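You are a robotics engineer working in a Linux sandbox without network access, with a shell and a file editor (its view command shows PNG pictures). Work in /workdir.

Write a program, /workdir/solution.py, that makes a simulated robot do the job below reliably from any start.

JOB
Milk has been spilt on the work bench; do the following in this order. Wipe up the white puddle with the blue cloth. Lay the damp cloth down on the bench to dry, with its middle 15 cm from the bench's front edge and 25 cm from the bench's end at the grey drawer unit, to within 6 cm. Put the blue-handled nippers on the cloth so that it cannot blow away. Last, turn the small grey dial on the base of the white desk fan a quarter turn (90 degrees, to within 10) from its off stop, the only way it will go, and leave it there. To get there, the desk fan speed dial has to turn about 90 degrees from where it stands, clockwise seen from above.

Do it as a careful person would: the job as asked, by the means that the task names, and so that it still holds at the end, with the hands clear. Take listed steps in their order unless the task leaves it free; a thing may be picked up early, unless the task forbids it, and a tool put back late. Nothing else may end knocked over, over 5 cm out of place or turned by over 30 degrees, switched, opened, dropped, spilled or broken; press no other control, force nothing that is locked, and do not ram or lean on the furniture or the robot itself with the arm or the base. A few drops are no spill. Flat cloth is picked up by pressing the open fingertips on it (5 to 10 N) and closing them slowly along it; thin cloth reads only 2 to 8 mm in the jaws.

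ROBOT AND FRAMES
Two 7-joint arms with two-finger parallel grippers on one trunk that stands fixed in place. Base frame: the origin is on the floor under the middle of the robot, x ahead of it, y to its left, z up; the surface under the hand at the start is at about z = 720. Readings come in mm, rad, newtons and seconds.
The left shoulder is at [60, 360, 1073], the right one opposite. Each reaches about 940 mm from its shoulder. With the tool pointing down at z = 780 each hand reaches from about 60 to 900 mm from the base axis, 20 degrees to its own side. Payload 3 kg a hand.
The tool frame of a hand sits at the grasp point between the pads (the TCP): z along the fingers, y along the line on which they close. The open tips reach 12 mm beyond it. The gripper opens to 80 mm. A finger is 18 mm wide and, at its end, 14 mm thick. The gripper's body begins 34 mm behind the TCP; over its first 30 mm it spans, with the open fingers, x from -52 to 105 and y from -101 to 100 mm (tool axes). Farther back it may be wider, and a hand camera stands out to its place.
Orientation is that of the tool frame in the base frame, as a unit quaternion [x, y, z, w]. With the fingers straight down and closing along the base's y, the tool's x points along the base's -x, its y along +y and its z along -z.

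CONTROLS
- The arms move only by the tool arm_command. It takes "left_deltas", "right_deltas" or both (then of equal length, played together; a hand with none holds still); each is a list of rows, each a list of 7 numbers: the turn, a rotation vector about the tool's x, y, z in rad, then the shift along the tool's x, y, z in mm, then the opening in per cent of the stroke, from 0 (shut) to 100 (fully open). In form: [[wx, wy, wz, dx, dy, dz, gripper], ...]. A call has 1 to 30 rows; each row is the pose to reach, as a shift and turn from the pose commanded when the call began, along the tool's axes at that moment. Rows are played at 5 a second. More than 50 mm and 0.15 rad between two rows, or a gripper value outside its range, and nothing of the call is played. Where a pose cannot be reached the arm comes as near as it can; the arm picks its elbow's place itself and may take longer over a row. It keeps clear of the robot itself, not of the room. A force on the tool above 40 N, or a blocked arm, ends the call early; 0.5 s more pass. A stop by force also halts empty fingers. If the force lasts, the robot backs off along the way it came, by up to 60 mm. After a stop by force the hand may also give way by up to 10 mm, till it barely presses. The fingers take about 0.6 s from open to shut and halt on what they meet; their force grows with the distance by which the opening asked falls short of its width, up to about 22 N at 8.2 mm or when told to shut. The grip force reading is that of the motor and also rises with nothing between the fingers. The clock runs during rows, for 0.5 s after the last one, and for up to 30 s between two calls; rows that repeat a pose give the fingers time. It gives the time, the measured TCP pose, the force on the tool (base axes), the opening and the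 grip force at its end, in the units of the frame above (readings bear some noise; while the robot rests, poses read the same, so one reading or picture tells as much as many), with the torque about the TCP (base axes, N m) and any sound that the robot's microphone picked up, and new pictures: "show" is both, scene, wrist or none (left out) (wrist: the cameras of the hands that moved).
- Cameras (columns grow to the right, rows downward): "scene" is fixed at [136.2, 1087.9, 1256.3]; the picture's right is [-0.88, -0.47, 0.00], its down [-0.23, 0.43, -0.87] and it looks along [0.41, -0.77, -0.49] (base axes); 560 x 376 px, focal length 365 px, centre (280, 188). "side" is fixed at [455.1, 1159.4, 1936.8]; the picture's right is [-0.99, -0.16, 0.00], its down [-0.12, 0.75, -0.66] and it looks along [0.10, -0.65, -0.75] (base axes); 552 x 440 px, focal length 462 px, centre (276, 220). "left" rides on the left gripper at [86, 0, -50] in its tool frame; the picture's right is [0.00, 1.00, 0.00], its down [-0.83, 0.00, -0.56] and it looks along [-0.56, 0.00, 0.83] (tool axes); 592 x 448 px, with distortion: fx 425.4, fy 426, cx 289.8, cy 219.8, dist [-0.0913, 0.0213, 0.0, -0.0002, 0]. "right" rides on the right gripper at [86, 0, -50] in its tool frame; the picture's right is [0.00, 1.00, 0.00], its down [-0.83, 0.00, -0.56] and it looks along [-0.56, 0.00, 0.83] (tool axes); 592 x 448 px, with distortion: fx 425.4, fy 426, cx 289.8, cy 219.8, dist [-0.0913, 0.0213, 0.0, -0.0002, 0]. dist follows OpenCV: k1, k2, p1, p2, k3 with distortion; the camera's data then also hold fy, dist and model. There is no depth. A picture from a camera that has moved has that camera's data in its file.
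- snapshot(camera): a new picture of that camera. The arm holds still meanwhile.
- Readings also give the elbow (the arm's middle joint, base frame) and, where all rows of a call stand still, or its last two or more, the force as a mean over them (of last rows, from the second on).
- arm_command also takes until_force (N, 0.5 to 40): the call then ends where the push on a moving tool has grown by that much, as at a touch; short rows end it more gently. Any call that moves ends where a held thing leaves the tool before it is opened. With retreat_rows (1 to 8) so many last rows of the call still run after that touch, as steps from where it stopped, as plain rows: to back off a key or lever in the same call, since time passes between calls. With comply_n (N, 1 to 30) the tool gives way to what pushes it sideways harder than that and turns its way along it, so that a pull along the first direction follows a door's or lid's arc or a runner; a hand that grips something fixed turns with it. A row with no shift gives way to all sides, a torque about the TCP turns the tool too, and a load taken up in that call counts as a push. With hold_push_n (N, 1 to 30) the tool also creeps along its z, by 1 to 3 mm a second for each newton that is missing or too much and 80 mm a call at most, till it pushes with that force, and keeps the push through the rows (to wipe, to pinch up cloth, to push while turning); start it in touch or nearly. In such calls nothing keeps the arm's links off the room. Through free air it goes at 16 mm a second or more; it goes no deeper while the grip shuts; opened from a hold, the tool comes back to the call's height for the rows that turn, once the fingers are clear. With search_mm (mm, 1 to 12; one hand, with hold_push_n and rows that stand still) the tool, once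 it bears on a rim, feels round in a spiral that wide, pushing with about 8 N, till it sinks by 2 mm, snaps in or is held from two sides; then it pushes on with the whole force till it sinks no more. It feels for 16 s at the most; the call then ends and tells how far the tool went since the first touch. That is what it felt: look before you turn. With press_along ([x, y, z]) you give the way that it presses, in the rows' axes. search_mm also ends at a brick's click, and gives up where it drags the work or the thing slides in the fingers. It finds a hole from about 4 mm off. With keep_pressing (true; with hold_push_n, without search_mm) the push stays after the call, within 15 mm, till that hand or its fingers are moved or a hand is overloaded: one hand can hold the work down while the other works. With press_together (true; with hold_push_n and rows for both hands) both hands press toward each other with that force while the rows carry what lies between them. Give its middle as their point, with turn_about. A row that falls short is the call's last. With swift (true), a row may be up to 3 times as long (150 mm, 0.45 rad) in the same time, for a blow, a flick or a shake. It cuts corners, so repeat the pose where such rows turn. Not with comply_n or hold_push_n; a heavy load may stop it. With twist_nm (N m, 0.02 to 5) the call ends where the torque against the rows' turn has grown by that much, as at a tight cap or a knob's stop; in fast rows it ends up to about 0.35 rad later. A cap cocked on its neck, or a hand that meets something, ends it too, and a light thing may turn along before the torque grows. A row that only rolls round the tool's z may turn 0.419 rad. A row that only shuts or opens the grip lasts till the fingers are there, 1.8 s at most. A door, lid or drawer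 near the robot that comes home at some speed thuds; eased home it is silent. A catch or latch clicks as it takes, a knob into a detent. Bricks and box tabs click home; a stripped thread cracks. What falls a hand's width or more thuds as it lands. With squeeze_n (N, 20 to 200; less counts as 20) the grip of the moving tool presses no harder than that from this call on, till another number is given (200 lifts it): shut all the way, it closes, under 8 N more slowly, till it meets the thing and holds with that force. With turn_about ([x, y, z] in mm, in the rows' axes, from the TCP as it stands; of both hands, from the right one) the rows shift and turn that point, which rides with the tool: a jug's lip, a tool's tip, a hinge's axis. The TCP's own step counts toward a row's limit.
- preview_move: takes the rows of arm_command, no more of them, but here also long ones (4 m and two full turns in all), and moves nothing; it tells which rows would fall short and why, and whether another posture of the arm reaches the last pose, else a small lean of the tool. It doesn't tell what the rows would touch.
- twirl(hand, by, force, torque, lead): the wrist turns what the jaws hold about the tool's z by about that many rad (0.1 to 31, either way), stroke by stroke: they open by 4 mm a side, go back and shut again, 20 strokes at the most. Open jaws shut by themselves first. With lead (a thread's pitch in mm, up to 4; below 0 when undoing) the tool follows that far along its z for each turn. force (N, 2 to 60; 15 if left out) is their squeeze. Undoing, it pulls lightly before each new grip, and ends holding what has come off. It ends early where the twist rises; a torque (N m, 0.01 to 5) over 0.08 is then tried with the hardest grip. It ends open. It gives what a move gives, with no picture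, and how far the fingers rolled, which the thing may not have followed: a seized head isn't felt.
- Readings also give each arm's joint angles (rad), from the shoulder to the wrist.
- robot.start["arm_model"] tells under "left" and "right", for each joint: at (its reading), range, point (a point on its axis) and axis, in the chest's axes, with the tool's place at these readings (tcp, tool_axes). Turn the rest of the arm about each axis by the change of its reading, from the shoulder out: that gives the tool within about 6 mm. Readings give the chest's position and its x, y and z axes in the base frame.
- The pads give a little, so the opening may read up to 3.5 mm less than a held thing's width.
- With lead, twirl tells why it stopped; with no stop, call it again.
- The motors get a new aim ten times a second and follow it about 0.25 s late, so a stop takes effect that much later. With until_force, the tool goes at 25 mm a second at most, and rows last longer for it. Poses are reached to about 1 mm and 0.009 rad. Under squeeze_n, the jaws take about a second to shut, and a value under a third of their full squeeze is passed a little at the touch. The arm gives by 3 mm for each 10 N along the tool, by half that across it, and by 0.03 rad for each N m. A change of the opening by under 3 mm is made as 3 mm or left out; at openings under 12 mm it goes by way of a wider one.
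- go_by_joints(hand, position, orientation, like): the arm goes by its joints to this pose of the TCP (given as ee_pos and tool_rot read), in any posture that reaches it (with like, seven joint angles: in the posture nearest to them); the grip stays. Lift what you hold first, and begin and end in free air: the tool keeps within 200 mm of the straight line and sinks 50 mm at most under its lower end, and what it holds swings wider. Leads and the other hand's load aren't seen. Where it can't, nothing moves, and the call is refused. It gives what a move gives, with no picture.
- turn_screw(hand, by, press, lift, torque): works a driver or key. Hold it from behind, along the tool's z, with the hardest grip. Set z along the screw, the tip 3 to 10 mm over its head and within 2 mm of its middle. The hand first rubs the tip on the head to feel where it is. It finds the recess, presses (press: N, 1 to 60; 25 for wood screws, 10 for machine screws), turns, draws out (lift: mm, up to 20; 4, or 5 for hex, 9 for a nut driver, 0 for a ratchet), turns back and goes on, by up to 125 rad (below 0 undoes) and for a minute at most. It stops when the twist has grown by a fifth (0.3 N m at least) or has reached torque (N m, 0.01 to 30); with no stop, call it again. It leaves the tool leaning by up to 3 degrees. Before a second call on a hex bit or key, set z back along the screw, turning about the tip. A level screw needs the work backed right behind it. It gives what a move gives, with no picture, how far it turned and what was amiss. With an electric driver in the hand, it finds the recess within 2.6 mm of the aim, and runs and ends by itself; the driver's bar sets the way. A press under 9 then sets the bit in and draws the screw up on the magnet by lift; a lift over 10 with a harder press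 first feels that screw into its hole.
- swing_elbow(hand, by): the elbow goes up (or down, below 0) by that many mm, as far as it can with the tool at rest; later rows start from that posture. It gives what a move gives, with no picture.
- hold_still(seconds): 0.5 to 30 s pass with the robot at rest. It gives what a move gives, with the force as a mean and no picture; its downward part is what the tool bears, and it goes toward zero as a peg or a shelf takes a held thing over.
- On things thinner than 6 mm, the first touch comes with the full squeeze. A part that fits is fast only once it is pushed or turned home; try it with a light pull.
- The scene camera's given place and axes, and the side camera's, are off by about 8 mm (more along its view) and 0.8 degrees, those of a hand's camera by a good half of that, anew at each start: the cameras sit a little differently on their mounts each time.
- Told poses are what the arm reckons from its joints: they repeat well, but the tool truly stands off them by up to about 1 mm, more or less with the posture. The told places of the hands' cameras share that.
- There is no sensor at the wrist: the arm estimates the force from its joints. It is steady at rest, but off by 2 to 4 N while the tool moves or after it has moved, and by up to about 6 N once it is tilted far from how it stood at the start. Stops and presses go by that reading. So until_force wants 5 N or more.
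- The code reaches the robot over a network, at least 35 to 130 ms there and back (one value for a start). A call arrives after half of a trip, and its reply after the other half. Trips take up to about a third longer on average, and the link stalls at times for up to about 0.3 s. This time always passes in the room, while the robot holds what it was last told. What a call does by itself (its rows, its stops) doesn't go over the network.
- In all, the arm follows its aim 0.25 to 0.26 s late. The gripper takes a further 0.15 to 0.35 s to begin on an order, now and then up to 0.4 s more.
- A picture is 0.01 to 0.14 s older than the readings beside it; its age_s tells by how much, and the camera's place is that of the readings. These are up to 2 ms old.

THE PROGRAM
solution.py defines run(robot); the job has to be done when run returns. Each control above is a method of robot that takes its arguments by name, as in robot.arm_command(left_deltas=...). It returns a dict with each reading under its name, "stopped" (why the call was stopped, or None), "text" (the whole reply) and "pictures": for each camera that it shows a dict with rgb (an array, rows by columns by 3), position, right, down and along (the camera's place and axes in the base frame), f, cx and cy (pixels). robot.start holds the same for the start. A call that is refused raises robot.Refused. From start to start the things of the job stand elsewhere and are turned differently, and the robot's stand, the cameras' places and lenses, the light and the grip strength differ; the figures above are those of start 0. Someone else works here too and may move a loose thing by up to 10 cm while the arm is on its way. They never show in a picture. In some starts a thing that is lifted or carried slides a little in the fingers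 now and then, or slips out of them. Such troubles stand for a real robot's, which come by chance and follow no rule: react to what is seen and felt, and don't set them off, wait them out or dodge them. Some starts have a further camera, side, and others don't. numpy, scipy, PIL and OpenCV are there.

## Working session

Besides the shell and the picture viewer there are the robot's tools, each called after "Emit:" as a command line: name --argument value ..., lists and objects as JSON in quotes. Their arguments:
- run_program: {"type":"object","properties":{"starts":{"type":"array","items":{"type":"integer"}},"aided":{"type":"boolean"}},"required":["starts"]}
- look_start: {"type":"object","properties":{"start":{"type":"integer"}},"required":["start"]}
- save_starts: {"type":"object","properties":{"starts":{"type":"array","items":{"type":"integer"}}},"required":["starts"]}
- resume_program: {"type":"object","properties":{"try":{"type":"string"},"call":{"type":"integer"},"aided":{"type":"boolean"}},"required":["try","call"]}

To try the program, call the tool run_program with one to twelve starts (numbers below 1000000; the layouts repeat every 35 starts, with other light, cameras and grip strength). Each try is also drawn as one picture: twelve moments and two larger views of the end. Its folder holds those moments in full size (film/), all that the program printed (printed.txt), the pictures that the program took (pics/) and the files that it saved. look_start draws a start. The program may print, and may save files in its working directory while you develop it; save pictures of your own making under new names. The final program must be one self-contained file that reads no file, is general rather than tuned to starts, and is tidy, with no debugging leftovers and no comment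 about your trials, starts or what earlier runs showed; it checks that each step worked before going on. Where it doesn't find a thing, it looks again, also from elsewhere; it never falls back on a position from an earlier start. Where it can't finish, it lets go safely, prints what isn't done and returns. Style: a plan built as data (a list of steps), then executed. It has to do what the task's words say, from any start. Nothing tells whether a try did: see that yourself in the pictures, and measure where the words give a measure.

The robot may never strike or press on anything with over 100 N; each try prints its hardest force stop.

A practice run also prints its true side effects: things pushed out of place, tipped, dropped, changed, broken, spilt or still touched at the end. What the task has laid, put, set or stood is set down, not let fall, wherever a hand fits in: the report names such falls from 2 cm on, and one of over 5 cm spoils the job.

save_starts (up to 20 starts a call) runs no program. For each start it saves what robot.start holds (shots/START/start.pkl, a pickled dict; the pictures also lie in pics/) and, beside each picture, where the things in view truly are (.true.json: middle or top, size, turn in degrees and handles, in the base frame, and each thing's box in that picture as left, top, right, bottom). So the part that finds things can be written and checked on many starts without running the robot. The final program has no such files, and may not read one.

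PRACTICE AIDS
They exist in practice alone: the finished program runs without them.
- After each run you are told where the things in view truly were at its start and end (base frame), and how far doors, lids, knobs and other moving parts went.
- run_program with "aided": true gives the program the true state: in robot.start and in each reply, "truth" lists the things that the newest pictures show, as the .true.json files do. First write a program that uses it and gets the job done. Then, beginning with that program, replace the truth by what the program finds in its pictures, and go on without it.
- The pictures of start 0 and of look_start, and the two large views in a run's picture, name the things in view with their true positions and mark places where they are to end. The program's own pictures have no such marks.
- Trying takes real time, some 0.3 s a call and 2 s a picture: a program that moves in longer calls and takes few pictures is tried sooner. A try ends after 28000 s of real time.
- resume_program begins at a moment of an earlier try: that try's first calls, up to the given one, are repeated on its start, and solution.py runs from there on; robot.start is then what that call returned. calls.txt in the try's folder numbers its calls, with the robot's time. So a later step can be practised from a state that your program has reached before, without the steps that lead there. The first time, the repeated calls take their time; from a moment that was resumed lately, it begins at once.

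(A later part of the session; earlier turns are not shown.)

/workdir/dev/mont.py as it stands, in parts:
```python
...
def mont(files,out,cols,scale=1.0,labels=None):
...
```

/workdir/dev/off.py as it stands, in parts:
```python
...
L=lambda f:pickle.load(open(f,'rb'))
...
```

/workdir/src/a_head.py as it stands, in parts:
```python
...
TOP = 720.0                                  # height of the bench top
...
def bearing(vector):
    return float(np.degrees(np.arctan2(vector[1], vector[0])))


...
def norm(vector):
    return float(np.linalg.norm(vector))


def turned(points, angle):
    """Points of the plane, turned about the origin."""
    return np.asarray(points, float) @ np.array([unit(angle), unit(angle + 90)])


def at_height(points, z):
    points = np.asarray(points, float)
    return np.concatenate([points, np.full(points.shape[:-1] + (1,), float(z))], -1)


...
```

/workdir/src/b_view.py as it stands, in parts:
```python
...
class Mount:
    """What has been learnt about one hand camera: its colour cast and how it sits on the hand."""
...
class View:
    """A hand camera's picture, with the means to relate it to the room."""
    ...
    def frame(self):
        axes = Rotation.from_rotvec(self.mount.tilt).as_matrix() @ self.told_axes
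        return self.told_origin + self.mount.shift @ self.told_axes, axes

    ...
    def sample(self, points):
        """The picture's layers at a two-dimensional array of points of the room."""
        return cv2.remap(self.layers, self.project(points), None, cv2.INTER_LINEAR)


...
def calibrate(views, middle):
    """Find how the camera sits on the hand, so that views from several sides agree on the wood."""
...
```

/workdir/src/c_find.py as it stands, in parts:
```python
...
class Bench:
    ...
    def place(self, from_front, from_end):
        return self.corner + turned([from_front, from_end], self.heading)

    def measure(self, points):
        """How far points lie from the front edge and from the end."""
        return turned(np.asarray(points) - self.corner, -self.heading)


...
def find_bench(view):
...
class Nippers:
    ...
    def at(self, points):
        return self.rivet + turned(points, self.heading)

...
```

```bash
cd /workdir && ls -la . src dev && cat src/a_head.py src/b_view.py
```

```text
.:
total 64
drwxr-xr-x  9 agent agent  4096 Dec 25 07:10 .
drwxr-xr-x 22 root  root   4096 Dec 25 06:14 ..
drwxr-xr-x  2 agent agent  4096 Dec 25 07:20 dev
drwxr-xr-x  2 agent agent  4096 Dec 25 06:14 pics
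drwxr-xr-x 25 agent agent  4096 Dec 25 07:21 runs
drwxr-xr-x 42 agent agent  4096 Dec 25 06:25 shots
-rw-r--r--  1 agent agent 26125 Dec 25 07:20 solution.py
drwxr-xr-x  2 agent agent  4096 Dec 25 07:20 src
drwxr-xr-x  3 agent agent  4096 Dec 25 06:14 start0
drwxr-xr-x  2 agent agent  4096 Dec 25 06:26 view

dev:
total 84
drwxr-xr-x 2 agent agent 4096 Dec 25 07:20 .
drwxr-xr-x 9 agent agent 4096 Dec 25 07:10 ..
-rw-r--r-- 1 agent agent 1670 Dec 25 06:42 clear.py
-rw-r--r-- 1 agent agent  882 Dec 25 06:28 e1.py
-rw-r--r-- 1 agent agent  815 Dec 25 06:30 e2.py
-rw-r--r-- 1 agent agent 1139 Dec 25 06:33 e3.py
-rw-r--r-- 1 agent agent  638 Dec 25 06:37 e4.py
-rw-r--r-- 1 agent agent 2646 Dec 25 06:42 e5.py
-rw-r--r-- 1 agent agent 1382 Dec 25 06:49 e6.py
-rw-r--r-- 1 agent agent 2876 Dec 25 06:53 e7.py
-rw-r--r-- 1 agent agent 2007 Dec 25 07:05 e8.py
-rw-r--r-- 1 agent agent 1428 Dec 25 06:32 geo.py
-rw-r--r-- 1 agent agent  667 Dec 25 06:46 kin.py
-rw-r--r-- 1 agent agent 4222 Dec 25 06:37 lib0.py
-rw-r--r-- 1 agent agent  814 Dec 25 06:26 mont.py
-rw-r--r-- 1 agent agent 2018 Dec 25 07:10 mounts.pkl
-rw-r--r-- 1 agent agent 1051 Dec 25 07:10 off.py
-rw-r--r-- 1 agent agent  257 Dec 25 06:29 pk.py
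-rw-r--r-- 1 agent agent  993 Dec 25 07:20 spy.py
-rw-r--r-- 1 agent agent  699 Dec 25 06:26 table.py

src:
total 44
drwxr-xr-x 2 agent agent  4096 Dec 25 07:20 .
drwxr-xr-x 9 agent agent  4096 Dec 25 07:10 ..
-rw-r--r-- 1 agent agent  2375 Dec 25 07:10 a_head.py
-rw-r--r-- 1 agent agent  7164 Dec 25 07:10 b_view.py
-rw-r--r-- 1 agent agent 10668 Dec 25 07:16 c_find.py
-rw-r--r-- 1 agent agent  2375 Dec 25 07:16 d_room.py
-rw-r--r-- 1 agent agent  4378 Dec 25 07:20 e_arm.py
"""Wipe up the milk, lay the cloth out to dry, weigh it down with the nippers, turn the fan's dial.

Lengths are in mm and angles in degrees. A hand's pose is (x, y, z, yaw, lean): with no yaw and no
lean the fingers point down and close along the base's y; a positive lean tips them away from the
hand's camera.
"""
import cv2
import numpy as np
from scipy import ndimage, optimize
from scipy.spatial.transform import Rotation

TOP = 720.0                                  # height of the bench top
CAMERA = np.array([86.0, 0.0, -50.0])        # the hand camera's place in the tool frame
CAMERA_PITCH = 34.0                          # its angle to the fingers
SHOULDER = {"left": np.array([60.0, 360.0]), "right": np.array([60.0, -360.0])}


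class Failure(Exception):
    """A step cannot be finished."""


def unit(angle):
    return np.array([np.cos(np.radians(angle)), np.sin(np.radians(angle))])


def bearing(vector):
    return float(np.degrees(np.arctan2(vector[1], vector[0])))


def wrap(angle, about=0.0):
    return (angle - about + 180.0) % 360.0 - 180.0 + about


def norm(vector):
    return float(np.linalg.norm(vector))


def turned(points, angle):
    """Points of the plane, turned about the origin."""
    return np.asarray(points, float) @ np.array([unit(angle), unit(angle + 90)])


def at_height(points, z):
    points = np.asarray(points, float)
    return np.concatenate([points, np.full(points.shape[:-1] + (1,), float(z))], -1)


def tool_axes(yaw, lean):
    return Rotation.from_euler("ZY", [yaw, -lean], degrees=True).as_matrix() * [-1.0, 1.0, -1.0]


def box_corners(xs, ys, zs):
    return np.array([[x, y, z] for x in xs for y in ys for z in zs], float)


def disc(diameter):
    size = int(diameter) | 1
    return cv2.getStructuringElement(cv2.MORPH_ELLIPSE, (size, size))


def grown(mask, diameter):
    return cv2.dilate(mask.astype(np.uint8), disc(diameter)) > 0


def opened(mask, diameter):
    return cv2.morphologyEx(mask.astype(np.uint8), cv2.MORPH_OPEN, disc(diameter)) > 0


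def blobs(mask, least=1):
    """The connected parts of a mask with at least so many cells, largest first."""
    count, labels, stats, _ = cv2.connectedComponentsWithStats(mask.astype(np.uint8))
    order = sorted(range(1, count), key=lambda k: -stats[k, cv2.CC_STAT_AREA])
    return [labels == k for k in order if stats[k, cv2.CC_STAT_AREA] >= least]


# ---------------------------------------------------------------- pictures

class Mount:
    """What has been learnt about one hand camera: its colour cast and how it sits on the hand."""

    def __init__(self):
        self.cast = None
        self.shift = np.zeros(3)
        self.tilt = np.zeros(3)


class View:
    """A hand camera's picture, with the means to relate it to the room."""

    def __init__(self, picture, mount, gap):
        self.picture, self.mount = picture, mount
        self.told_axes = np.array([picture[key] for key in ("right", "down", "along")], float)
        self.told_origin = np.array(picture["position"], float)
        self.lens = np.array([[picture["f"], 0, picture["cx"] - 0.5],
                              [0, picture.get("fy", picture["f"]), picture["cy"] - 0.5], [0, 0, 1]])
        self.dist = np.array(picture.get("dist", np.zeros(5)), float)
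        rgb = cv2.GaussianBlur(np.asarray(picture["rgb"], np.float32), (0, 0), 0.7)
        logs = np.log(rgb + 6)
        chroma = logs[..., :2] - logs[..., 1:]
        if mount.cast is None:
            warm = (chroma[..., 0] > 0.08) & (chroma[..., 1] > 0.18)
            mount.cast = np.median(chroma[warm], axis=0) - [0.19, 0.29] if warm.mean() > 0.1 else None
        chroma = chroma - (0 if mount.cast is None else mount.cast)
        self.layers = np.dstack([chroma, rgb.mean(2), self.clear_of_fingers(gap)]).astype(np.float32)

    def frame(self):
        axes = Rotation.from_rotvec(self.mount.tilt).as_matrix() @ self.told_axes
        return self.told_origin + self.mount.shift @ self.told_axes, axes

    def pixels_of(self, local):
        depth = np.maximum(local[..., 2], 1e-3)
        x, y = local[..., 0] / depth, local[..., 1] / depth
        k1, k2, p1, p2, k3 = self.dist
        r = np.minimum(x * x + y * y, 4.0)
        gain = 1 + r * (k1 + r * (k2 + r * k3))
        u = x * gain + 2 * p1 * x * y + p2 * (r + 2 * x * x)
        v = y * gain + 2 * p2 * x * y + p1 * (r + 2 * y * y)
        pixels = np.stack([u * self.lens[0, 0] + self.lens[0, 2], v * self.lens[1, 1] + self.lens[1, 2]], -1)
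        return np.clip(pixels, -2000, 2000).astype(np.float32)

    def project(self, points):
        origin, axes = self.frame()
        return self.pixels_of((np.asarray(points, float) - origin) @ axes.T)

    def rays(self, pixels):
        flat = cv2.undistortPoints(np.asarray(pixels, float).reshape(-1, 1, 2), self.lens, self.dist)
        return at_height(flat.reshape(-1, 2), 1)

    def land(self, rays, z=TOP):
        """Where rays, given in the camera's axes, meet a level plane."""
        origin, axes = self.frame()
        ways = rays @ axes
        return origin[:2] + ways[:, :2] * ((z - origin[2]) / ways[:, 2:])

    def clear_of_fingers(self, gap):
        clear = np.ones(self.picture["rgb"].shape[:2], np.float32)
        s, c = np.sin(np.radians(CAMERA_PITCH)), np.cos(np.radians(CAMERA_PITCH))
        axes = np.array([[0, 1, 0], [-c, 0, -s], [-s, 0, c]])
        for side in (-1, 1):
            finger = box_corners((-18, 17), (side * (gap / 2 - 9), side * (gap / 2 + 38)), (-34, 19))
            outline = cv2.convexHull(self.pixels_of((finger - CAMERA) @ axes.T).astype(np.int32))
            cv2.fillConvexPoly(clear, outline, 0)
        return clear

    def sample(self, points):
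        """The picture's layers at a two-dimensional array of points of the room."""
        return cv2.remap(self.layers, self.project(points), None, cv2.INTER_LINEAR)


class Colours:
    """The layers of a picture, sorted into the colours that matter on this bench."""

    def __init__(self, layers):
        red, green, self.light, clear = np.moveaxis(layers, -1, 0)
        self.warmth = red + green
        self.seen = clear > 0.99
        self.wood = self.seen & (self.warmth > 0.24) & (red > 0.06)
        self.blue = self.seen & (self.warmth < -0.3) & (green < -0.14)
        self.grey = self.seen & (np.abs(self.warmth) < 0.2) & (np.abs(red) < 0.12)


class Map(Colours):
    """A picture laid onto a square of a level plane, as if seen from straight above."""

    def __init__(self, view, middle, reach, cell=2.0, z=TOP):
        steps = np.arange(-reach, reach + cell / 2, cell)
        self.cell = cell
        self.xy = np.stack(np.meshgrid(steps + middle[0], steps + middle[1], indexing="ij"), -1)
        super().__init__(view.sample(at_height(self.xy, z)))

    def area(self, mask):
        return mask.sum() * self.cell ** 2

    def cut_off(self, mask):
        """Whether a part of the map runs on into what the picture doesn't show."""
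        return bool((np.pad(grown(mask, 7), 1, mode="edge") & ~np.pad(self.seen, 1)).any())


def whole_map(view, cell=2.0, z=TOP):
    return Map(view, view.land(np.array([[0, 0, 1.0]]), z)[0], 440, cell, z)


def grain_matches(first, second, middle, reach):
    """Pairs of rays of two views that meet on the same spot of the wood's grain."""
    half, slack = 22, 20
    maps = [Map(view, middle, reach, 1.0) for view in (first, second)]
    grains = []
    for flat in maps:
        logs = np.log(flat.light + 6)
        grains.append(cv2.GaussianBlur(logs, (0, 0), 1.2) - cv2.GaussianBlur(logs, (0, 0), 8))
    bare = cv2.erode((maps[0].wood & maps[1].wood).astype(np.uint8), np.ones((2 * half + 13,) * 2, np.uint8))
    wide = half + slack
    spots = []
    for i in range(wide, len(bare) - wide, 24):
        for j in range(wide, len(bare) - wide, 24):
            if not bare[i, j]:
                continue
            score = cv2.matchTemplate(grains[1][i - wide:i + wide + 1, j - wide:j + wide + 1],
                                      grains[0][i - half:i + half + 1, j - half:j + half + 1],
                                      cv2.TM_CCOEFF_NORMED)
            a, b = np.unravel_index(score.argmax(), score.shape)
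            if score[a, b] > 0.7 and 0 < a < 2 * slack and 0 < b < 2 * slack:
                peaks = np.array([score[a - 1:a + 2, b], score[a, b - 1:b + 2]], float)
                fine = (peaks[:, 0] - peaks[:, 2]) / (2 * (peaks @ [1, -2, 1]) - 1e-9)
                spots.append([maps[0].xy[i, j], maps[0].xy[i, j] + [a - slack, b - slack] + fine])
    spots = np.reshape(spots, (-1, 2, 2))
    rays = []
    for k, view in enumerate((first, second)):
        origin, axes = view.frame()
        rays.append((at_height(spots[:, k], TOP) - origin) @ axes.T)
    return rays


def calibrate(views, middle):
    """Find how the camera sits on the hand, so that views from several sides agree on the wood."""
    mount = views[0].mount
    spread = np.array([4.0] * 3 + [0.008] * 3)
    pairs = [(a, b, *grain_matches(a, b, middle, 340)) for k, a in enumerate(views) for b in views[:k]]
    if sum(len(pair[2]) for pair in pairs) < 30:
        return

    def misfit(guess):
        mount.shift, mount.tilt = np.split(guess * spread, 2)
        gaps = [(a.land(first) - b.land(second)).ravel() for a, b, first, second in pairs]
        return np.concatenate(gaps + [guess])

    rough = optimize.least_squares(misfit, np.zeros(6), loss="soft_l1").x
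    fine = optimize.least_squares(misfit, rough, loss="cauchy", f_scale=1.5).x
    return misfit(fine)
```

```bash
cd /workdir && cat src/c_find.py src/e_arm.py
```

```text
# ---------------------------------------------------------------- finding things

class Bench:
    """The corner where the front edge meets the end at the drawer unit."""

    def __init__(self, corner, heading):
        self.corner, self.heading = corner, heading

    def place(self, from_front, from_end):
        return self.corner + turned([from_front, from_end], self.heading)

    def measure(self, points):
        """How far points lie from the front edge and from the end."""
        return turned(np.asarray(points) - self.corner, -self.heading)


def straight_edge(top, seen, xy):
    """The line along which the top begins, going down the columns of a map: a point and a direction."""
    first = top.argmax(0)
    columns = [j for j in np.flatnonzero(top.any(0)) if first[j] > 4 and seen[first[j] - 4, j]]
    if len(columns) < 60:
        return None
    points = (xy[first[columns], columns] + xy[first[columns] - 1, columns]) / 2
    best = np.zeros(len(points), bool)
    for k in range(0, len(points) - 40, 5):
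        way = points[k + 40] - points[k]
        near = np.abs((points - points[k]) @ unit(bearing(way) + 90)) < 3
        best = near if near.sum() > best.sum() else best
    if best.sum() < 60:
        return None
    line = cv2.fitLine(points[best].astype(np.float32), cv2.DIST_L2, 0, 0.01, 0.01).ravel().astype(float)
    return line[2:], line[:2]


def find_bench(view):
    flat = whole_map(view)
    tops = blobs(opened(flat.wood, 7), 10000)
    if not tops:
        return None
    front = straight_edge(tops[0], flat.seen, flat.xy)
    end = straight_edge(tops[0].T, flat.seen.T, flat.xy.transpose(1, 0, 2))
    if front is None or end is None or abs(front[1] @ end[1]) > 0.1:
        return None
    along = np.linalg.solve(np.array([front[1], -end[1]]).T, end[0] - front[0])[0]
    return Bench(front[0] + along * front[1], bearing(front[1] * np.sign(front[1][1])) - 90)


class Patch:
    """Something flat on the bench, as the points that it covers."""

    def __init__(self, flat, mask):
        self.points = flat.xy[mask]
        self.middle = self.points.mean(0)
        self.area = flat.area(mask)
        self.whole = not flat.cut_off(mask)

    def span(self, way):
        along = self.points @ way
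        return np.percentile(along, 0.3), np.percentile(along, 99.7)

    def covers(self, spot):
        return np.linalg.norm(self.points - spot, axis=1).min() < 2


def find_cloth(view):
    flat = whole_map(view, z=TOP + 4)
    parts = blobs(opened(ndimage.binary_fill_holes(flat.blue), 9), 1500)
    return Patch(flat, ndimage.binary_fill_holes(parts[0])) if parts else None


def find_milk(view, least):
    """The white patches of at least so many square mm that lie flat on the light wood, largest first."""
    flat = whole_map(view, z=TOP + 1)
    if not flat.wood.any():
        return []
    wood_light = np.percentile(flat.light[flat.wood], 70)
    found = []
    for part in blobs(opened(flat.grey & (flat.light > 0.9 * wood_light), 3), least / flat.cell ** 2):
        rim = grown(part, 11) & ~grown(part, 5) & flat.seen
        on_wood = (flat.wood & (flat.light > 0.6 * wood_light)) | flat.blue
        if rim.any() and on_wood[rim].mean() > 0.85 and np.median(flat.light[part]) > wood_light:
            found.append(Patch(flat, part))
    return found


def both_sides(*parts):
    """Points on one side of an axis, together with their mirror images."""
    half = np.concatenate(parts).astype(float)
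    return np.concatenate([half, half[::-1] * [1, -1]])


class Nippers:
    """The nippers as they lie: the rivet's place and the direction from it to the handles."""

    HANDLE = np.array([[20, 10.5], [28, 14.3], [35, 17], [43, 19], [50, 20.5], [58, 21], [65, 21], [72, 20.7], [79, 20]])
    HANDLES = both_sides(HANDLE + [0, 2], HANDLE - [0, 2])
    BESIDE_HANDLES = both_sides(HANDLE[1:] + [0, 8.5], HANDLE[1:] - [0, 8.5], [[87, 18], [87, 20], [87, 22]])
    STEEL = both_sides([[-2, 0], [7, 0], [3, 3], [8, 4], [13, 6], [-4, 9.5], [-9, 11], [-14, 8]])
    BESIDE_STEEL = both_sides([[26, 0], [-23, 3], [-22, 10], [-16, 17], [-8, 18], [4, 14], [11, 15]])
    OUTLINE = np.array([[-18, 11], [-9, 14], [20, 16], [50, 25], [83, 25]], float)
    MIDDLE = 32.0

    def __init__(self, rivet, heading):
        self.rivet, self.heading = np.array(rivet, float), float(heading)

    def at(self, points):
        return self.rivet + turned(points, self.heading)

    def station(self, along):
        return self.at([along, 0])

    def body(self):
        """Points that fill the outline."""
        grid = np.mgrid[-18:84:4, -24:25:4].reshape(2, -1).T.astype(float)
        half = np.interp(grid[:, 0], *self.OUTLINE.T)
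        return self.at(grid[np.abs(grid[:, 1]) <= half])


def find_nippers(view, near=None):
    """Match the nippers' shape, blue handles on a steel head, to the picture."""
    flat = whole_map(view, 1.5, TOP + 7) if near is None else Map(view, near, 170, 1.0, TOP + 7)
    if not flat.blue.any():
        return None
    bright = flat.light > 0.35 * np.percentile(flat.light[flat.seen], 70)
    steel = flat.grey & bright
    blue, grey = (cv2.GaussianBlur(mask.astype(np.float32), (0, 0), 1.5 / flat.cell) for mask in (flat.blue, steel))

    def mean_of(field, points, rivets, heading):
        cells = ((rivets[:, None] + turned(points, heading) - flat.xy[0, 0]) / flat.cell).astype(np.float32)
        return cv2.remap(field, cells[..., ::-1].copy(), None, cv2.INTER_LINEAR).mean(1)

    def score(rivets, heading):
        handles = mean_of(blue, Nippers.HANDLES, rivets, heading)
        head = mean_of(grey, Nippers.STEEL, rivets, heading) - mean_of(grey, Nippers.BESIDE_STEEL, rivets, heading)
        return handles * (head + 1 - mean_of(blue, Nippers.BESIDE_HANDLES, rivets, heading)) + handles - 1

    rivets = flat.xy[::2, ::2][(grown(steel, 5) & grown(flat.blue, 54 / flat.cell))[::2, ::2]][:30000]
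    if not len(rivets):
        return None
    scores = np.array([score(rivets, heading) for heading in range(0, 360, 5)])
    turn, k = np.unravel_index(scores.argmax(), scores.shape)
    guess = np.array([*rivets[k], 5.0 * turn])
    fit = optimize.minimize(lambda p: -score(p[None, :2], p[2])[0], guess, method="Nelder-Mead",
                            options={"initial_simplex": guess + 2 * np.eye(4, 3), "xatol": 0.1})
    found = Nippers(fit.x[:2], wrap(fit.x[2]))
    found.score = -fit.fun
    return found if -fit.fun > 0.4 else None


class Fan:
    """The fan's place: its dial's axis, and the direction from there to the stem."""

    SEAT, KNOB, RIDGE = TOP + 36, TOP + 50, TOP + 61.5   # heights: under the knob, its top, its ridge's top

    def __init__(self, dial, heading):
        self.dial, self.heading = np.array(dial, float), float(heading)

    def distance(self, points):
        """Roughly how far points are from the cage, the motor and the stem."""
        ahead, side = np.moveaxis(turned(points[..., :2] - self.dial, -self.heading), -1, 0)
        off_axis = np.hypot(side, points[..., 2] - TOP - 265)
        u, v = np.abs(ahead - 35) / 50 + 1e-6, off_axis / 134 + 1e-6
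        level = (u ** 3 + v ** 3) ** (1 / 3)
        cage = (level - 1) * level ** 2 / np.hypot(u ** 2 / 50, v ** 2 / 134)
        motor = np.maximum(np.abs(ahead - 120) - 70, off_axis - 60)
        stem = np.maximum(np.hypot(ahead - 70, side) - 22, points[..., 2] - TOP - 265)
        return np.minimum(cage, np.minimum(motor, stem))


def ring_mean(field, cell, inner, outer):
    radius = np.hypot(*np.mgrid[-outer:outer + 0.1:cell, -outer:outer + 0.1:cell])
    kernel = ((radius >= inner) & (radius <= outer)).astype(np.float32)
    return cv2.filter2D(field.astype(np.float32), -1, kernel / kernel.sum())


def find_fan(views, middle):
    """A small dark grey knob in a wide white surround, at the same place from all sides."""
    votes = 0
    for view in views:
        flat = Map(view, middle, 400, 2.0, Fan.KNOB - 4)
        logs = np.log(flat.light + 6)
        contrast = ring_mean(logs, 2, 24, 32) - ring_mean(logs, 2, 0, 12)
        plain = ring_mean(logs, 2, 24, 32) ** 2 + 0.04 > ring_mean(logs ** 2, 2, 24, 32)
        votes = votes + np.clip(contrast, 0, 0.8) * plain * (ring_mean(flat.grey, 2, 0, 40) > 0.9)
    if votes.max() < 0.55:
        return None
    dial, _ = fit_dial(views, flat.xy[np.unravel_index(votes.argmax(), votes.shape)])
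    headings = np.arange(-180, 180)
    middles = dial + 70 * unit(headings).T
    fit = 0
    for view in views:
        inside, outside = (Colours(view.sample(at_height(middles[:, None] + radius * unit(np.arange(0, 360, 4)).T, TOP + 8)))
                           for radius in (101, 110))
        fit = fit + (inside.grey & outside.wood).sum(1)
    return Fan(dial, headings[ndimage.gaussian_filter1d(fit.astype(float), 3, mode="wrap").argmax()])


def fit_dial(views, guess):
    """Match the outline of the knob and its ridge; gives the axis and the ridge's direction (to within 180)."""
    circle = unit(np.arange(0, 360, 15)).T
    knob = np.concatenate([at_height(15.4 * circle, Fan.SEAT), at_height(14.6 * circle, Fan.KNOB)])
    half, zoom = 48, 4
    crops = []
    for view in views:
        middle = view.project([*guess, Fan.KNOB])
        patch = cv2.getRectSubPix(np.log(view.layers[..., 2] + 6), (2 * half + 1,) * 2, tuple(map(float, middle)))
        clear = cv2.getRectSubPix(np.pad(view.layers[1:-1, 1:-1, 3], 1), (41, 41), tuple(map(float, middle)))
        if clear.min() > 0.99:
            edges = cv2.Laplacian(cv2.GaussianBlur(patch, (0, 0), 1.2), cv2.CV_32F)
            crops.append((view, middle - half, cv2.resize(edges, None, fx=zoom, fy=zoom, interpolation=cv2.INTER_CUBIC)))

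    def misfit(p):
        ridge = box_corners((-14, 14), (-4.6, 4.6), (Fan.KNOB, Fan.RIDGE))
        ridge[:, :2] = turned(ridge[:, :2], p[2])
        total = 0.0
        for view, origin, edges in crops:
            mask = np.zeros(edges.shape, np.uint8)
            for solid in (knob, ridge):
                pixels = (view.project(solid + [p[0], p[1], 0]) - origin + 0.5) * zoom - 0.5
                cv2.fillConvexPoly(mask, cv2.convexHull(np.round(pixels * 16).astype(np.int32)), 1, shift=4)
            total -= float(edges[mask > 0].sum())
        return total

    def refined(start):
        return optimize.minimize(misfit, start, method="Nelder-Mead",
                                 options={"initial_simplex": start + np.eye(4, 3) * [2, 2, 6], "xatol": 0.1, "fatol": 1}).x

    best = np.array([*guess, 0.0])
    for _ in range(2):
        best = refined(min((np.array([*best[:2], angle]) for angle in range(0, 180, 10)), key=misfit))
    return best[:2], best[2]


# ---------------------------------------------------------------- moving

def pose_at(xy, z, yaw, lean=0.0):
    return np.array([xy[0], xy[1], z, yaw, lean], float)


def raised(pose, by):
    return pose + [0, 0, by, 0, 0]


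def camera_pose(xy, height, yaw, pitch):
    """The pose that holds the camera over a spot, looking so far ahead of straight down."""
    lean = pitch - CAMERA_PITCH
    return np.array([*(np.array([*xy, TOP + height]) - tool_axes(yaw, lean) @ CAMERA), yaw, lean])


def between(poses, step, turn):
    """Poses along the straight lines through the given ones, without the first."""
    path = []
    for start, end in zip(poses, poses[1:]):
        change = end - start
        count = max(1, int(np.ceil(max(norm(change[:3]) / step, norm(change[3:]) / turn))))
        path += [start + change * k / count for k in range(1, count + 1)]
    return path


class Arm:
    def __init__(self, robot, readings, name):
        self.robot, self.readings, self.name = robot, readings, name
        self.shoulder = SHOULDER[name]
        self.mount = Mount()
        self.opening = 80.0
        self.yaw = 0.0
        self.way_out = []

    def reading(self, key):
        return np.array(self.readings[f"{self.name}_{key}"], float)

    @property
    def gap(self):
        return float(self.reading("finger_gap"))

    @property
    def axes(self):
        return Rotation.from_quat(self.reading("tool_rot")).as_matrix()

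    @property
    def pose(self):
        axes = self.axes
        yaw = wrap(bearing(axes[:, 1]) - 90, self.yaw)
        return np.array([*self.reading("ee_pos"), yaw, np.degrees(np.arcsin(axes[:2, 2] @ unit(yaw)))])

    def rows(self, path):
        origin, axes = self.reading("ee_pos"), self.axes
        return [[float(value) for value in (*Rotation.from_matrix(axes.T @ tool_axes(*pose[3:])).as_rotvec(),
                                            *((pose[:3] - origin) @ axes), self.opening / 0.8)] for pose in path]

    def play(self, rows, **options):
        reply = self.robot.arm_command(**{f"{self.name}_deltas": rows}, **options)
        self.readings.update(reply)
        return reply["stopped"]

    def follow(self, poses, step=40.0, turn=7.0, **options):
        """Go through the poses; gives the reason if the arm was stopped on the way."""
        path = between([self.pose, *poses], step, turn)
        for first in range(0, len(path), 30):
            part = path[first:first + 30]
            stopped = self.play(self.rows(part), **options)
            self.yaw = part[len(part) // 2][3]
            self.yaw = self.pose[3]
            if stopped:
                return stopped
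            if norm((self.pose - part[-1])[:2]) > 12 or norm((self.pose - part[-1])[3:]) > 5:
                return "the arm fell short"
        return None

    def go(self, *poses, **options):
        stopped = self.follow(poses, **options)
        if stopped:
            raise Failure(stopped)

    def reaches(self, poses):
        rows = self.rows(between([self.pose, *poses], 400, 60))
        try:
            return "short" not in self.robot.preview_move(**{f"{self.name}_deltas": rows})["text"]
        except self.robot.Refused:
            return False

    def touch_down(self, lowest, step=3.0):
        """Sink until something bears the hand; gives the height of the touch, or None."""
        goal = self.pose
        goal[2] = lowest
        return self.pose[2] if self.follow([goal], step=step, until_force=6) else None

    def set_opening(self, opening, pace=80.0, wait=2):
        """Move the fingers by so many mm a row."""
        start = self.gap
        count = max(1, int(np.ceil(abs(opening - start) / pace)))
        openings = [start + (opening - start) * k / count for k in range(1, count + 1)] + [opening] * wait
        self.opening = opening
        self.play([[0.0] * 6 + [float(np.clip(value / 0.8, 0, 100))] for value in openings[-30:]])

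    def back_out(self):
        """Leave the work by the way that was noted on coming in."""
        poses, self.way_out = self.way_out, []
        if poses:
            self.go(*poses, step=25)

    def view(self):
        return View(self.robot.snapshot(camera=self.name)["pictures"][self.name], self.mount, self.gap)

    def view_from(self, xy, height, yaw, pitch):
        self.go(camera_pose(xy, height, yaw, pitch))
        return self.view()
```

```bash
cd /workdir && cat src/d_room.py dev/off.py dev/spy.py /tmp/st.py /tmp/z.py; cat dev/kin.py
```

```text
# ---------------------------------------------------------------- free space

class Clutter:
    """How high things stand on the bench, worked out from where several views show bare wood."""

    CELL = 4.0
    LEVELS = np.arange(3.0, 130.0, 5.0)

    def __init__(self, views, bench, fan, ignore):
        self.bench, self.fan = bench, fan
        self.first = np.array([-140.0, -140.0])
        grid = self.first + np.moveaxis(np.mgrid[:220, :200], 0, -1) * self.CELL
        self.xy = bench.corner + turned(grid, bench.heading)
        on_top = (grid > 8).all(-1)
        bare = []
        for view in views:
            colours = Colours(view.layers)
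            bare.append(opened((colours.wood & (colours.warmth > 0.33)) | colours.blue, 3).astype(np.uint8))
        pixels = [[view.project(at_height(self.xy, TOP + level)) for level in self.LEVELS] for view in views]

        def hits(masks):
            return np.array([[cv2.remap(mask, spots, None, cv2.INTER_NEAREST) for spots in stack]
                             for mask, stack in zip(masks, pixels)]).sum(0)

        solid = hits(bare) == 0
        footprint = opened(solid[0] & on_top & ~grown(self.mask_of(ignore), 5), 2)
        solid &= grown(footprint, 7)
        outline_height = (solid * self.LEVELS[:, None, None]).max(0)
        self.height = np.zeros(footprint.shape)
        for part in blobs(footprint, 4):
            self.height[part] = np.percentile(outline_height[part], 25)
        unexplained = []
        for mask, stack in zip(bare, pixels):
            explained = np.zeros_like(mask)
            for level, spots in zip(self.LEVELS, stack):
                for spot in spots[self.height >= level].round().astype(int):
                    cv2.circle(explained, tuple(spot), 4, 1, -1)
            unexplained.append(((mask | explained) == 0).astype(np.uint8))
        taller = solid & (hits(unexplained) >= 2)
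        self.raw = outline_height
        self.height = np.maximum(self.height, (taller * self.LEVELS[:, None, None]).max(0))

    def cells(self, points):
        return (self.bench.measure(points) - self.first) / self.CELL

    def mask_of(self, points):
        mask = np.zeros(self.xy.shape[:2], bool)
        cells = np.clip(self.cells(np.reshape(points, (-1, 2))).round().astype(int), 0, np.array(mask.shape) - 1)
        mask[tuple(cells.T)] = True
        return mask
import sys,glob,json,pickle,os
sys.path.insert(0,'/workdir/dev')
for _f in sorted(glob.glob('/workdir/src/[a-z]_*.py')): exec(compile(open(_f).read(),_f,'exec'))
from mont import mont
L=lambda f:pickle.load(open(f,'rb'))
def layout(s):
    T=json.load(open(f'/workdir/shots/{s%35}/pics/000_scene.true.json'))['things']
    top=[t for t in T if t['name'].startswith('bare')][0]['top']
    return np.array([top[0]-120,top[1]-580]), [t for t in T if t['name']=='blue end nippers'][0]
def load(d,names,mount):
    return [View(L(f'{d}/{n}.pkl'),mount,80) for n in names]
def runs(pat): return [(d,int(d.split('start')[1])) for d in sorted(glob.glob('/workdir/runs/'+pat+'_*'))]
def rgbmap(view,middle,reach,cell,z,yaw=0):
    st=np.arange(-reach,reach+cell/2,cell); xy=turned(np.stack(np.meshgrid(st,st,indexing='ij'),-1),yaw)+middle
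    return cv2.remap(np.ascontiguousarray(view.picture['rgb'][:,:,::-1]),view.project(at_height(xy,z)),None,cv2.INTER_CUBIC)
def mount_of(s):
    m=Mount(); m.cast,m.shift,m.tilt=L('/workdir/dev/mounts.pkl')[s]; return m


# ======== dev hooks (not part of the final program)
import pickle as _pk, sys as _sys
class _Spy:
    def __init__(s, robot):
        s._r = robot; s.start = robot.start; s.Refused = robot.Refused; s.log = []; s.n = 0
    def __getattr__(s, name):
        f = getattr(s._r, name)
        def call(**kw):
            fr = _sys._getframe(1); names = []
            while fr and len(names) < 7:
                names.append(fr.f_code.co_name); fr = fr.f_back
            rep = f(**kw); s.n += 1
            s.log.append(dict(n=s.n, call=name, kw=kw, who=names, rep=dict(rep)))
            t = rep.get('text', '')
            for l in t.split('\n'):
                if any(w in l for w in ('leant', 'thud', 'out of reach', 'left the', 'slip', 'blocked')): print('  !', s.n, names[:5], l[:140])
            return rep
        return call
_run = run
def run(robot):
    spy = _Spy(robot)
    try: _run(spy)
    finally: _pk.dump(dict(log=spy.log, start=dict(robot.start)), open('log.pkl', 'wb'))
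def features(view):
    logs = np.log(view.layers[..., 2] + 10)
    return np.dstack([view.layers[..., :2] * 0.7, logs - cv2.GaussianBlur(logs, (0, 0), 12), view.layers[..., 3]])
def raised_points(view, others, win=7):
    levels = np.arange(0.0, 110.0, 3.0)
    rows, cols = view.layers.shape[:2]
    rays = view.rays(np.moveaxis(np.mgrid[:rows, :cols][::-1], 0, -1))
    own = features(view); theirs = [features(o) for o in others]
    costs = []
    for level in levels:
        spots = at_height(view.land(rays, TOP + level), TOP + level).reshape(rows, cols, 3)
        total = count = 0
        for other, feat in zip(others, theirs):
            s = cv2.remap(feat, other.project(spots), None, cv2.INTER_LINEAR)
            seen = s[..., 3] > 0.99
            total = total + seen * np.minimum(np.abs(s[..., :3] - own[..., :3]).sum(2), 0.5); count = count + seen
        costs.append(cv2.blur(np.where(count > 0, total / np.maximum(count, 1), 0.5).astype(np.float32), (win, win)))
    costs = np.array(costs)
    best = costs.argmin(0); low = costs.min(0)
    far = np.abs(np.arange(len(levels))[:, None, None] - best) > 3
    second = np.where(far, costs, 9).min(0)
    sure = (low < 0.75 * second - 0.005) & (own[..., 3] > 0.99) & (low<0.2)
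    return levels[best], sure, rays
def run(robot):
    readings = dict(robot.start); R = Arm(robot, readings, 'right'); Lf = Arm(robot, readings, 'left')
    Lf.go(pose_at([420, 420], 1050, 0))
    b = find_bench(R.view_from([400, -350], 530, 0, 0))
    R.view_from(b.place(190, -10), 330, 45, 38)
    R.view_from(b.place(300, 430), 330, -55, 35)
    R.view_from(b.place(250, 250), 420, 0, 30)
    R.view_from(b.place(170, 250), 420, 0, 30)
    R.view_from(b.place(250, 170), 420, 0, 30)
    R.view_from(b.place(300, 250), 350, 0, 24)
    R.view_from(b.place(230, 250), 350, 0, 32)
import numpy as np
from scipy.spatial.transform import Rotation as Rot
class Kin:
    def __init__(s, m, chest=(0,0,1073)):
        s.at=np.array(m['at']); s.rng=np.array(m['range']); s.pt=np.array(m['point'])+chest; s.ax=np.array(m['axis']); s.ax/=np.linalg.norm(s.ax,axis=1)[:,None]
        s.tcp=np.array(m['tcp'])+chest; s.R=np.array(m['tool_axes']).T
    def fk(s,q):
        R=np.eye(3); t=np.zeros(3); P=[];A=[]
        for i in range(7):
            P.append(R@s.pt[i]+t); A.append(R@s.ax[i])
            Q=Rot.from_rotvec(s.ax[i]*(q[i]-s.at[i])).as_matrix()
            t=t+R@(s.pt[i]-Q@s.pt[i]); R=R@Q
        return np.array(P),np.array(A),R@s.tcp+t,R@s.R
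```

```bash
cd /workdir && cat > /tmp/s1.py <<'EOF'
exec(open('/workdir/dev/off.py').read())
d='runs/011_start47'
log=L(d+'/log.pkl')['log']
pics=[e['rep']['pictures']['right'] for e in log if e['call']=='snapshot']
print(len(pics))
ims=[p['rgb'][:,:,::-1] for p in pics]
import cv2
rows=[np.hstack(ims[i:i+4]) for i in (0,4)]
cv2.imwrite('view/a.png',cv2.resize(np.vstack(rows),None,fx=0.8,fy=0.8,interpolation=cv2.INTER_AREA))
EOF
python3 /tmp/s1.py; cat dev/mont.py
```

```text
8
import sys, cv2, numpy as np
def mont(files,out,cols,scale=1.0,labels=None):
    ims=[cv2.imread(f) if isinstance(f,str) else f for f in files]
    h=max(i.shape[0] for i in ims); w=max(i.shape[1] for i in ims)
    rows=(len(ims)+cols-1)//cols
    M=np.zeros((rows*h,cols*w,3),np.uint8)
    for k,i in enumerate(ims):
        i=i.copy()
        lab=labels[k] if labels else (files[k][-28:] if isinstance(files[k],str) else str(k))
        cv2.putText(i,lab,(4,16),0,0.5,(0,255,255),1,cv2.LINE_AA)
        M[(k//cols)*h:(k//cols)*h+i.shape[0],(k%cols)*w:(k%cols)*w+i.shape[1]]=i
    if scale!=1: M=cv2.resize(M,None,fx=scale,fy=scale,interpolation=cv2.INTER_AREA if scale<1 else cv2.INTER_CUBIC)
    cv2.imwrite(out,M)
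if __name__=='__main__':
    mont(sys.argv[4:],sys.argv[1],int(sys.argv[2]),float(sys.argv[3]))
```

View /workdir/view/a.png

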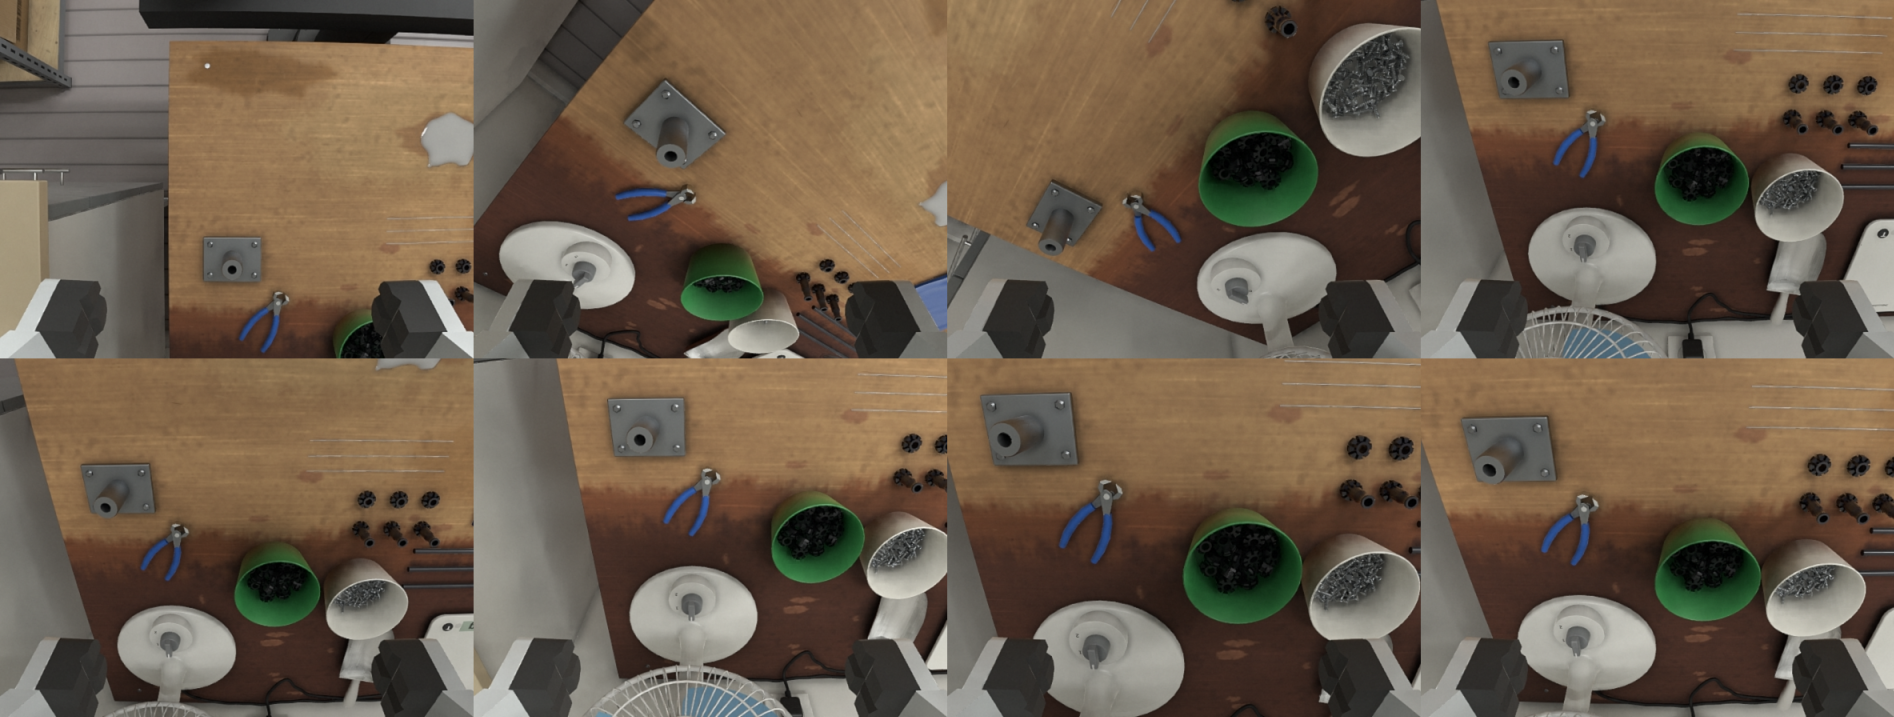

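```bash
cd /workdir && cat > /tmp/s2.py <<'EOF'
exec(open('/workdir/dev/off.py').read())
import time
def stereo(a,b,middle,reach=380):
    oa,ob=a.frame()[0],b.frame()[0]
    base=(ob-oa)[:2]; yaw=bearing(base)-90
    st=np.arange(-reach,reach+.5,1.0); xy=turned(np.stack(np.meshgrid(st,st,indexing='ij'),-1),yaw)+middle
    ims=[];seen=[]
    for v in (a,b):
        l=v.sample(at_height(xy,TOP))
        logs=np.log(l[...,2]+12)
        im=np.dstack([l[...,0]*60+128,l[...,1]*60+128,(logs-2.5)*80])
        ims.append(np.clip(im,0,255).astype(np.uint8)); seen.append(l[...,3]>0.99)
    m=cv2.StereoSGBM_create(-4,32,5,P1=8*3*25,P2=32*3*25,disp12MaxDiff=1,uniquenessRatio=10,speckleWindowSize=40,speckleRange=1,preFilterCap=31,mode=cv2.STEREO_SGBM_MODE_HH)
    d=m.compute(*ims)/16.0
    ok=(d>-3)&seen[0]&seen[1]
    H=oa[2]-TOP;B=norm(base)
    h=H*d/(B+d)
    pts=oa[:2]+(xy-oa[:2])*((H-h)/H)[...,None]
    return pts[ok],h[ok],ims,np.where(ok,h,-10)
out=[]
for s in (47,66,64):
    d=f'runs/011_start{s}'
    log=L(d+'/log.pkl')['log']
    pics=[e['rep']['pictures']['right'] for e in log if e['call']=='snapshot']
    m=Mount(); V=[View(p,m,80) for p in pics]
    b=find_bench(V[0]); calibrate(V[:3],b.place(300,250)); b=find_bench(V[0])
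    mid=b.place(400,280)
    for i,j in ((3,4),(3,5)):
        t=time.time(); p,h,ims,hm=stereo(V[i],V[j],mid); 
        G=np.full((200,200),-10.0); c=((b.measure(p)+[-50,100])/4).round().astype(int); k=((c>=0)&(c<200)).all(1)
        np.maximum.at(G,tuple(c[k].T),h[k])
        im=cv2.applyColorMap(np.clip((G+10)*2.3,0,255).astype(np.uint8),cv2.COLORMAP_TURBO)
        out.append(cv2.resize(im,None,fx=2.5,fy=2.5,interpolation=cv2.INTER_NEAREST))
        print(time.time()-t)
mont([out[i] for i in (0,2,4,1,3,5)],'view/a.png',3)
EOF
python3 /tmp/s2.py
```

```text
0.25640177726745605
0.22615504264831543
0.22297096252441406
0.23377513885498047
0.24502182006835938
0.2536911964416504
```

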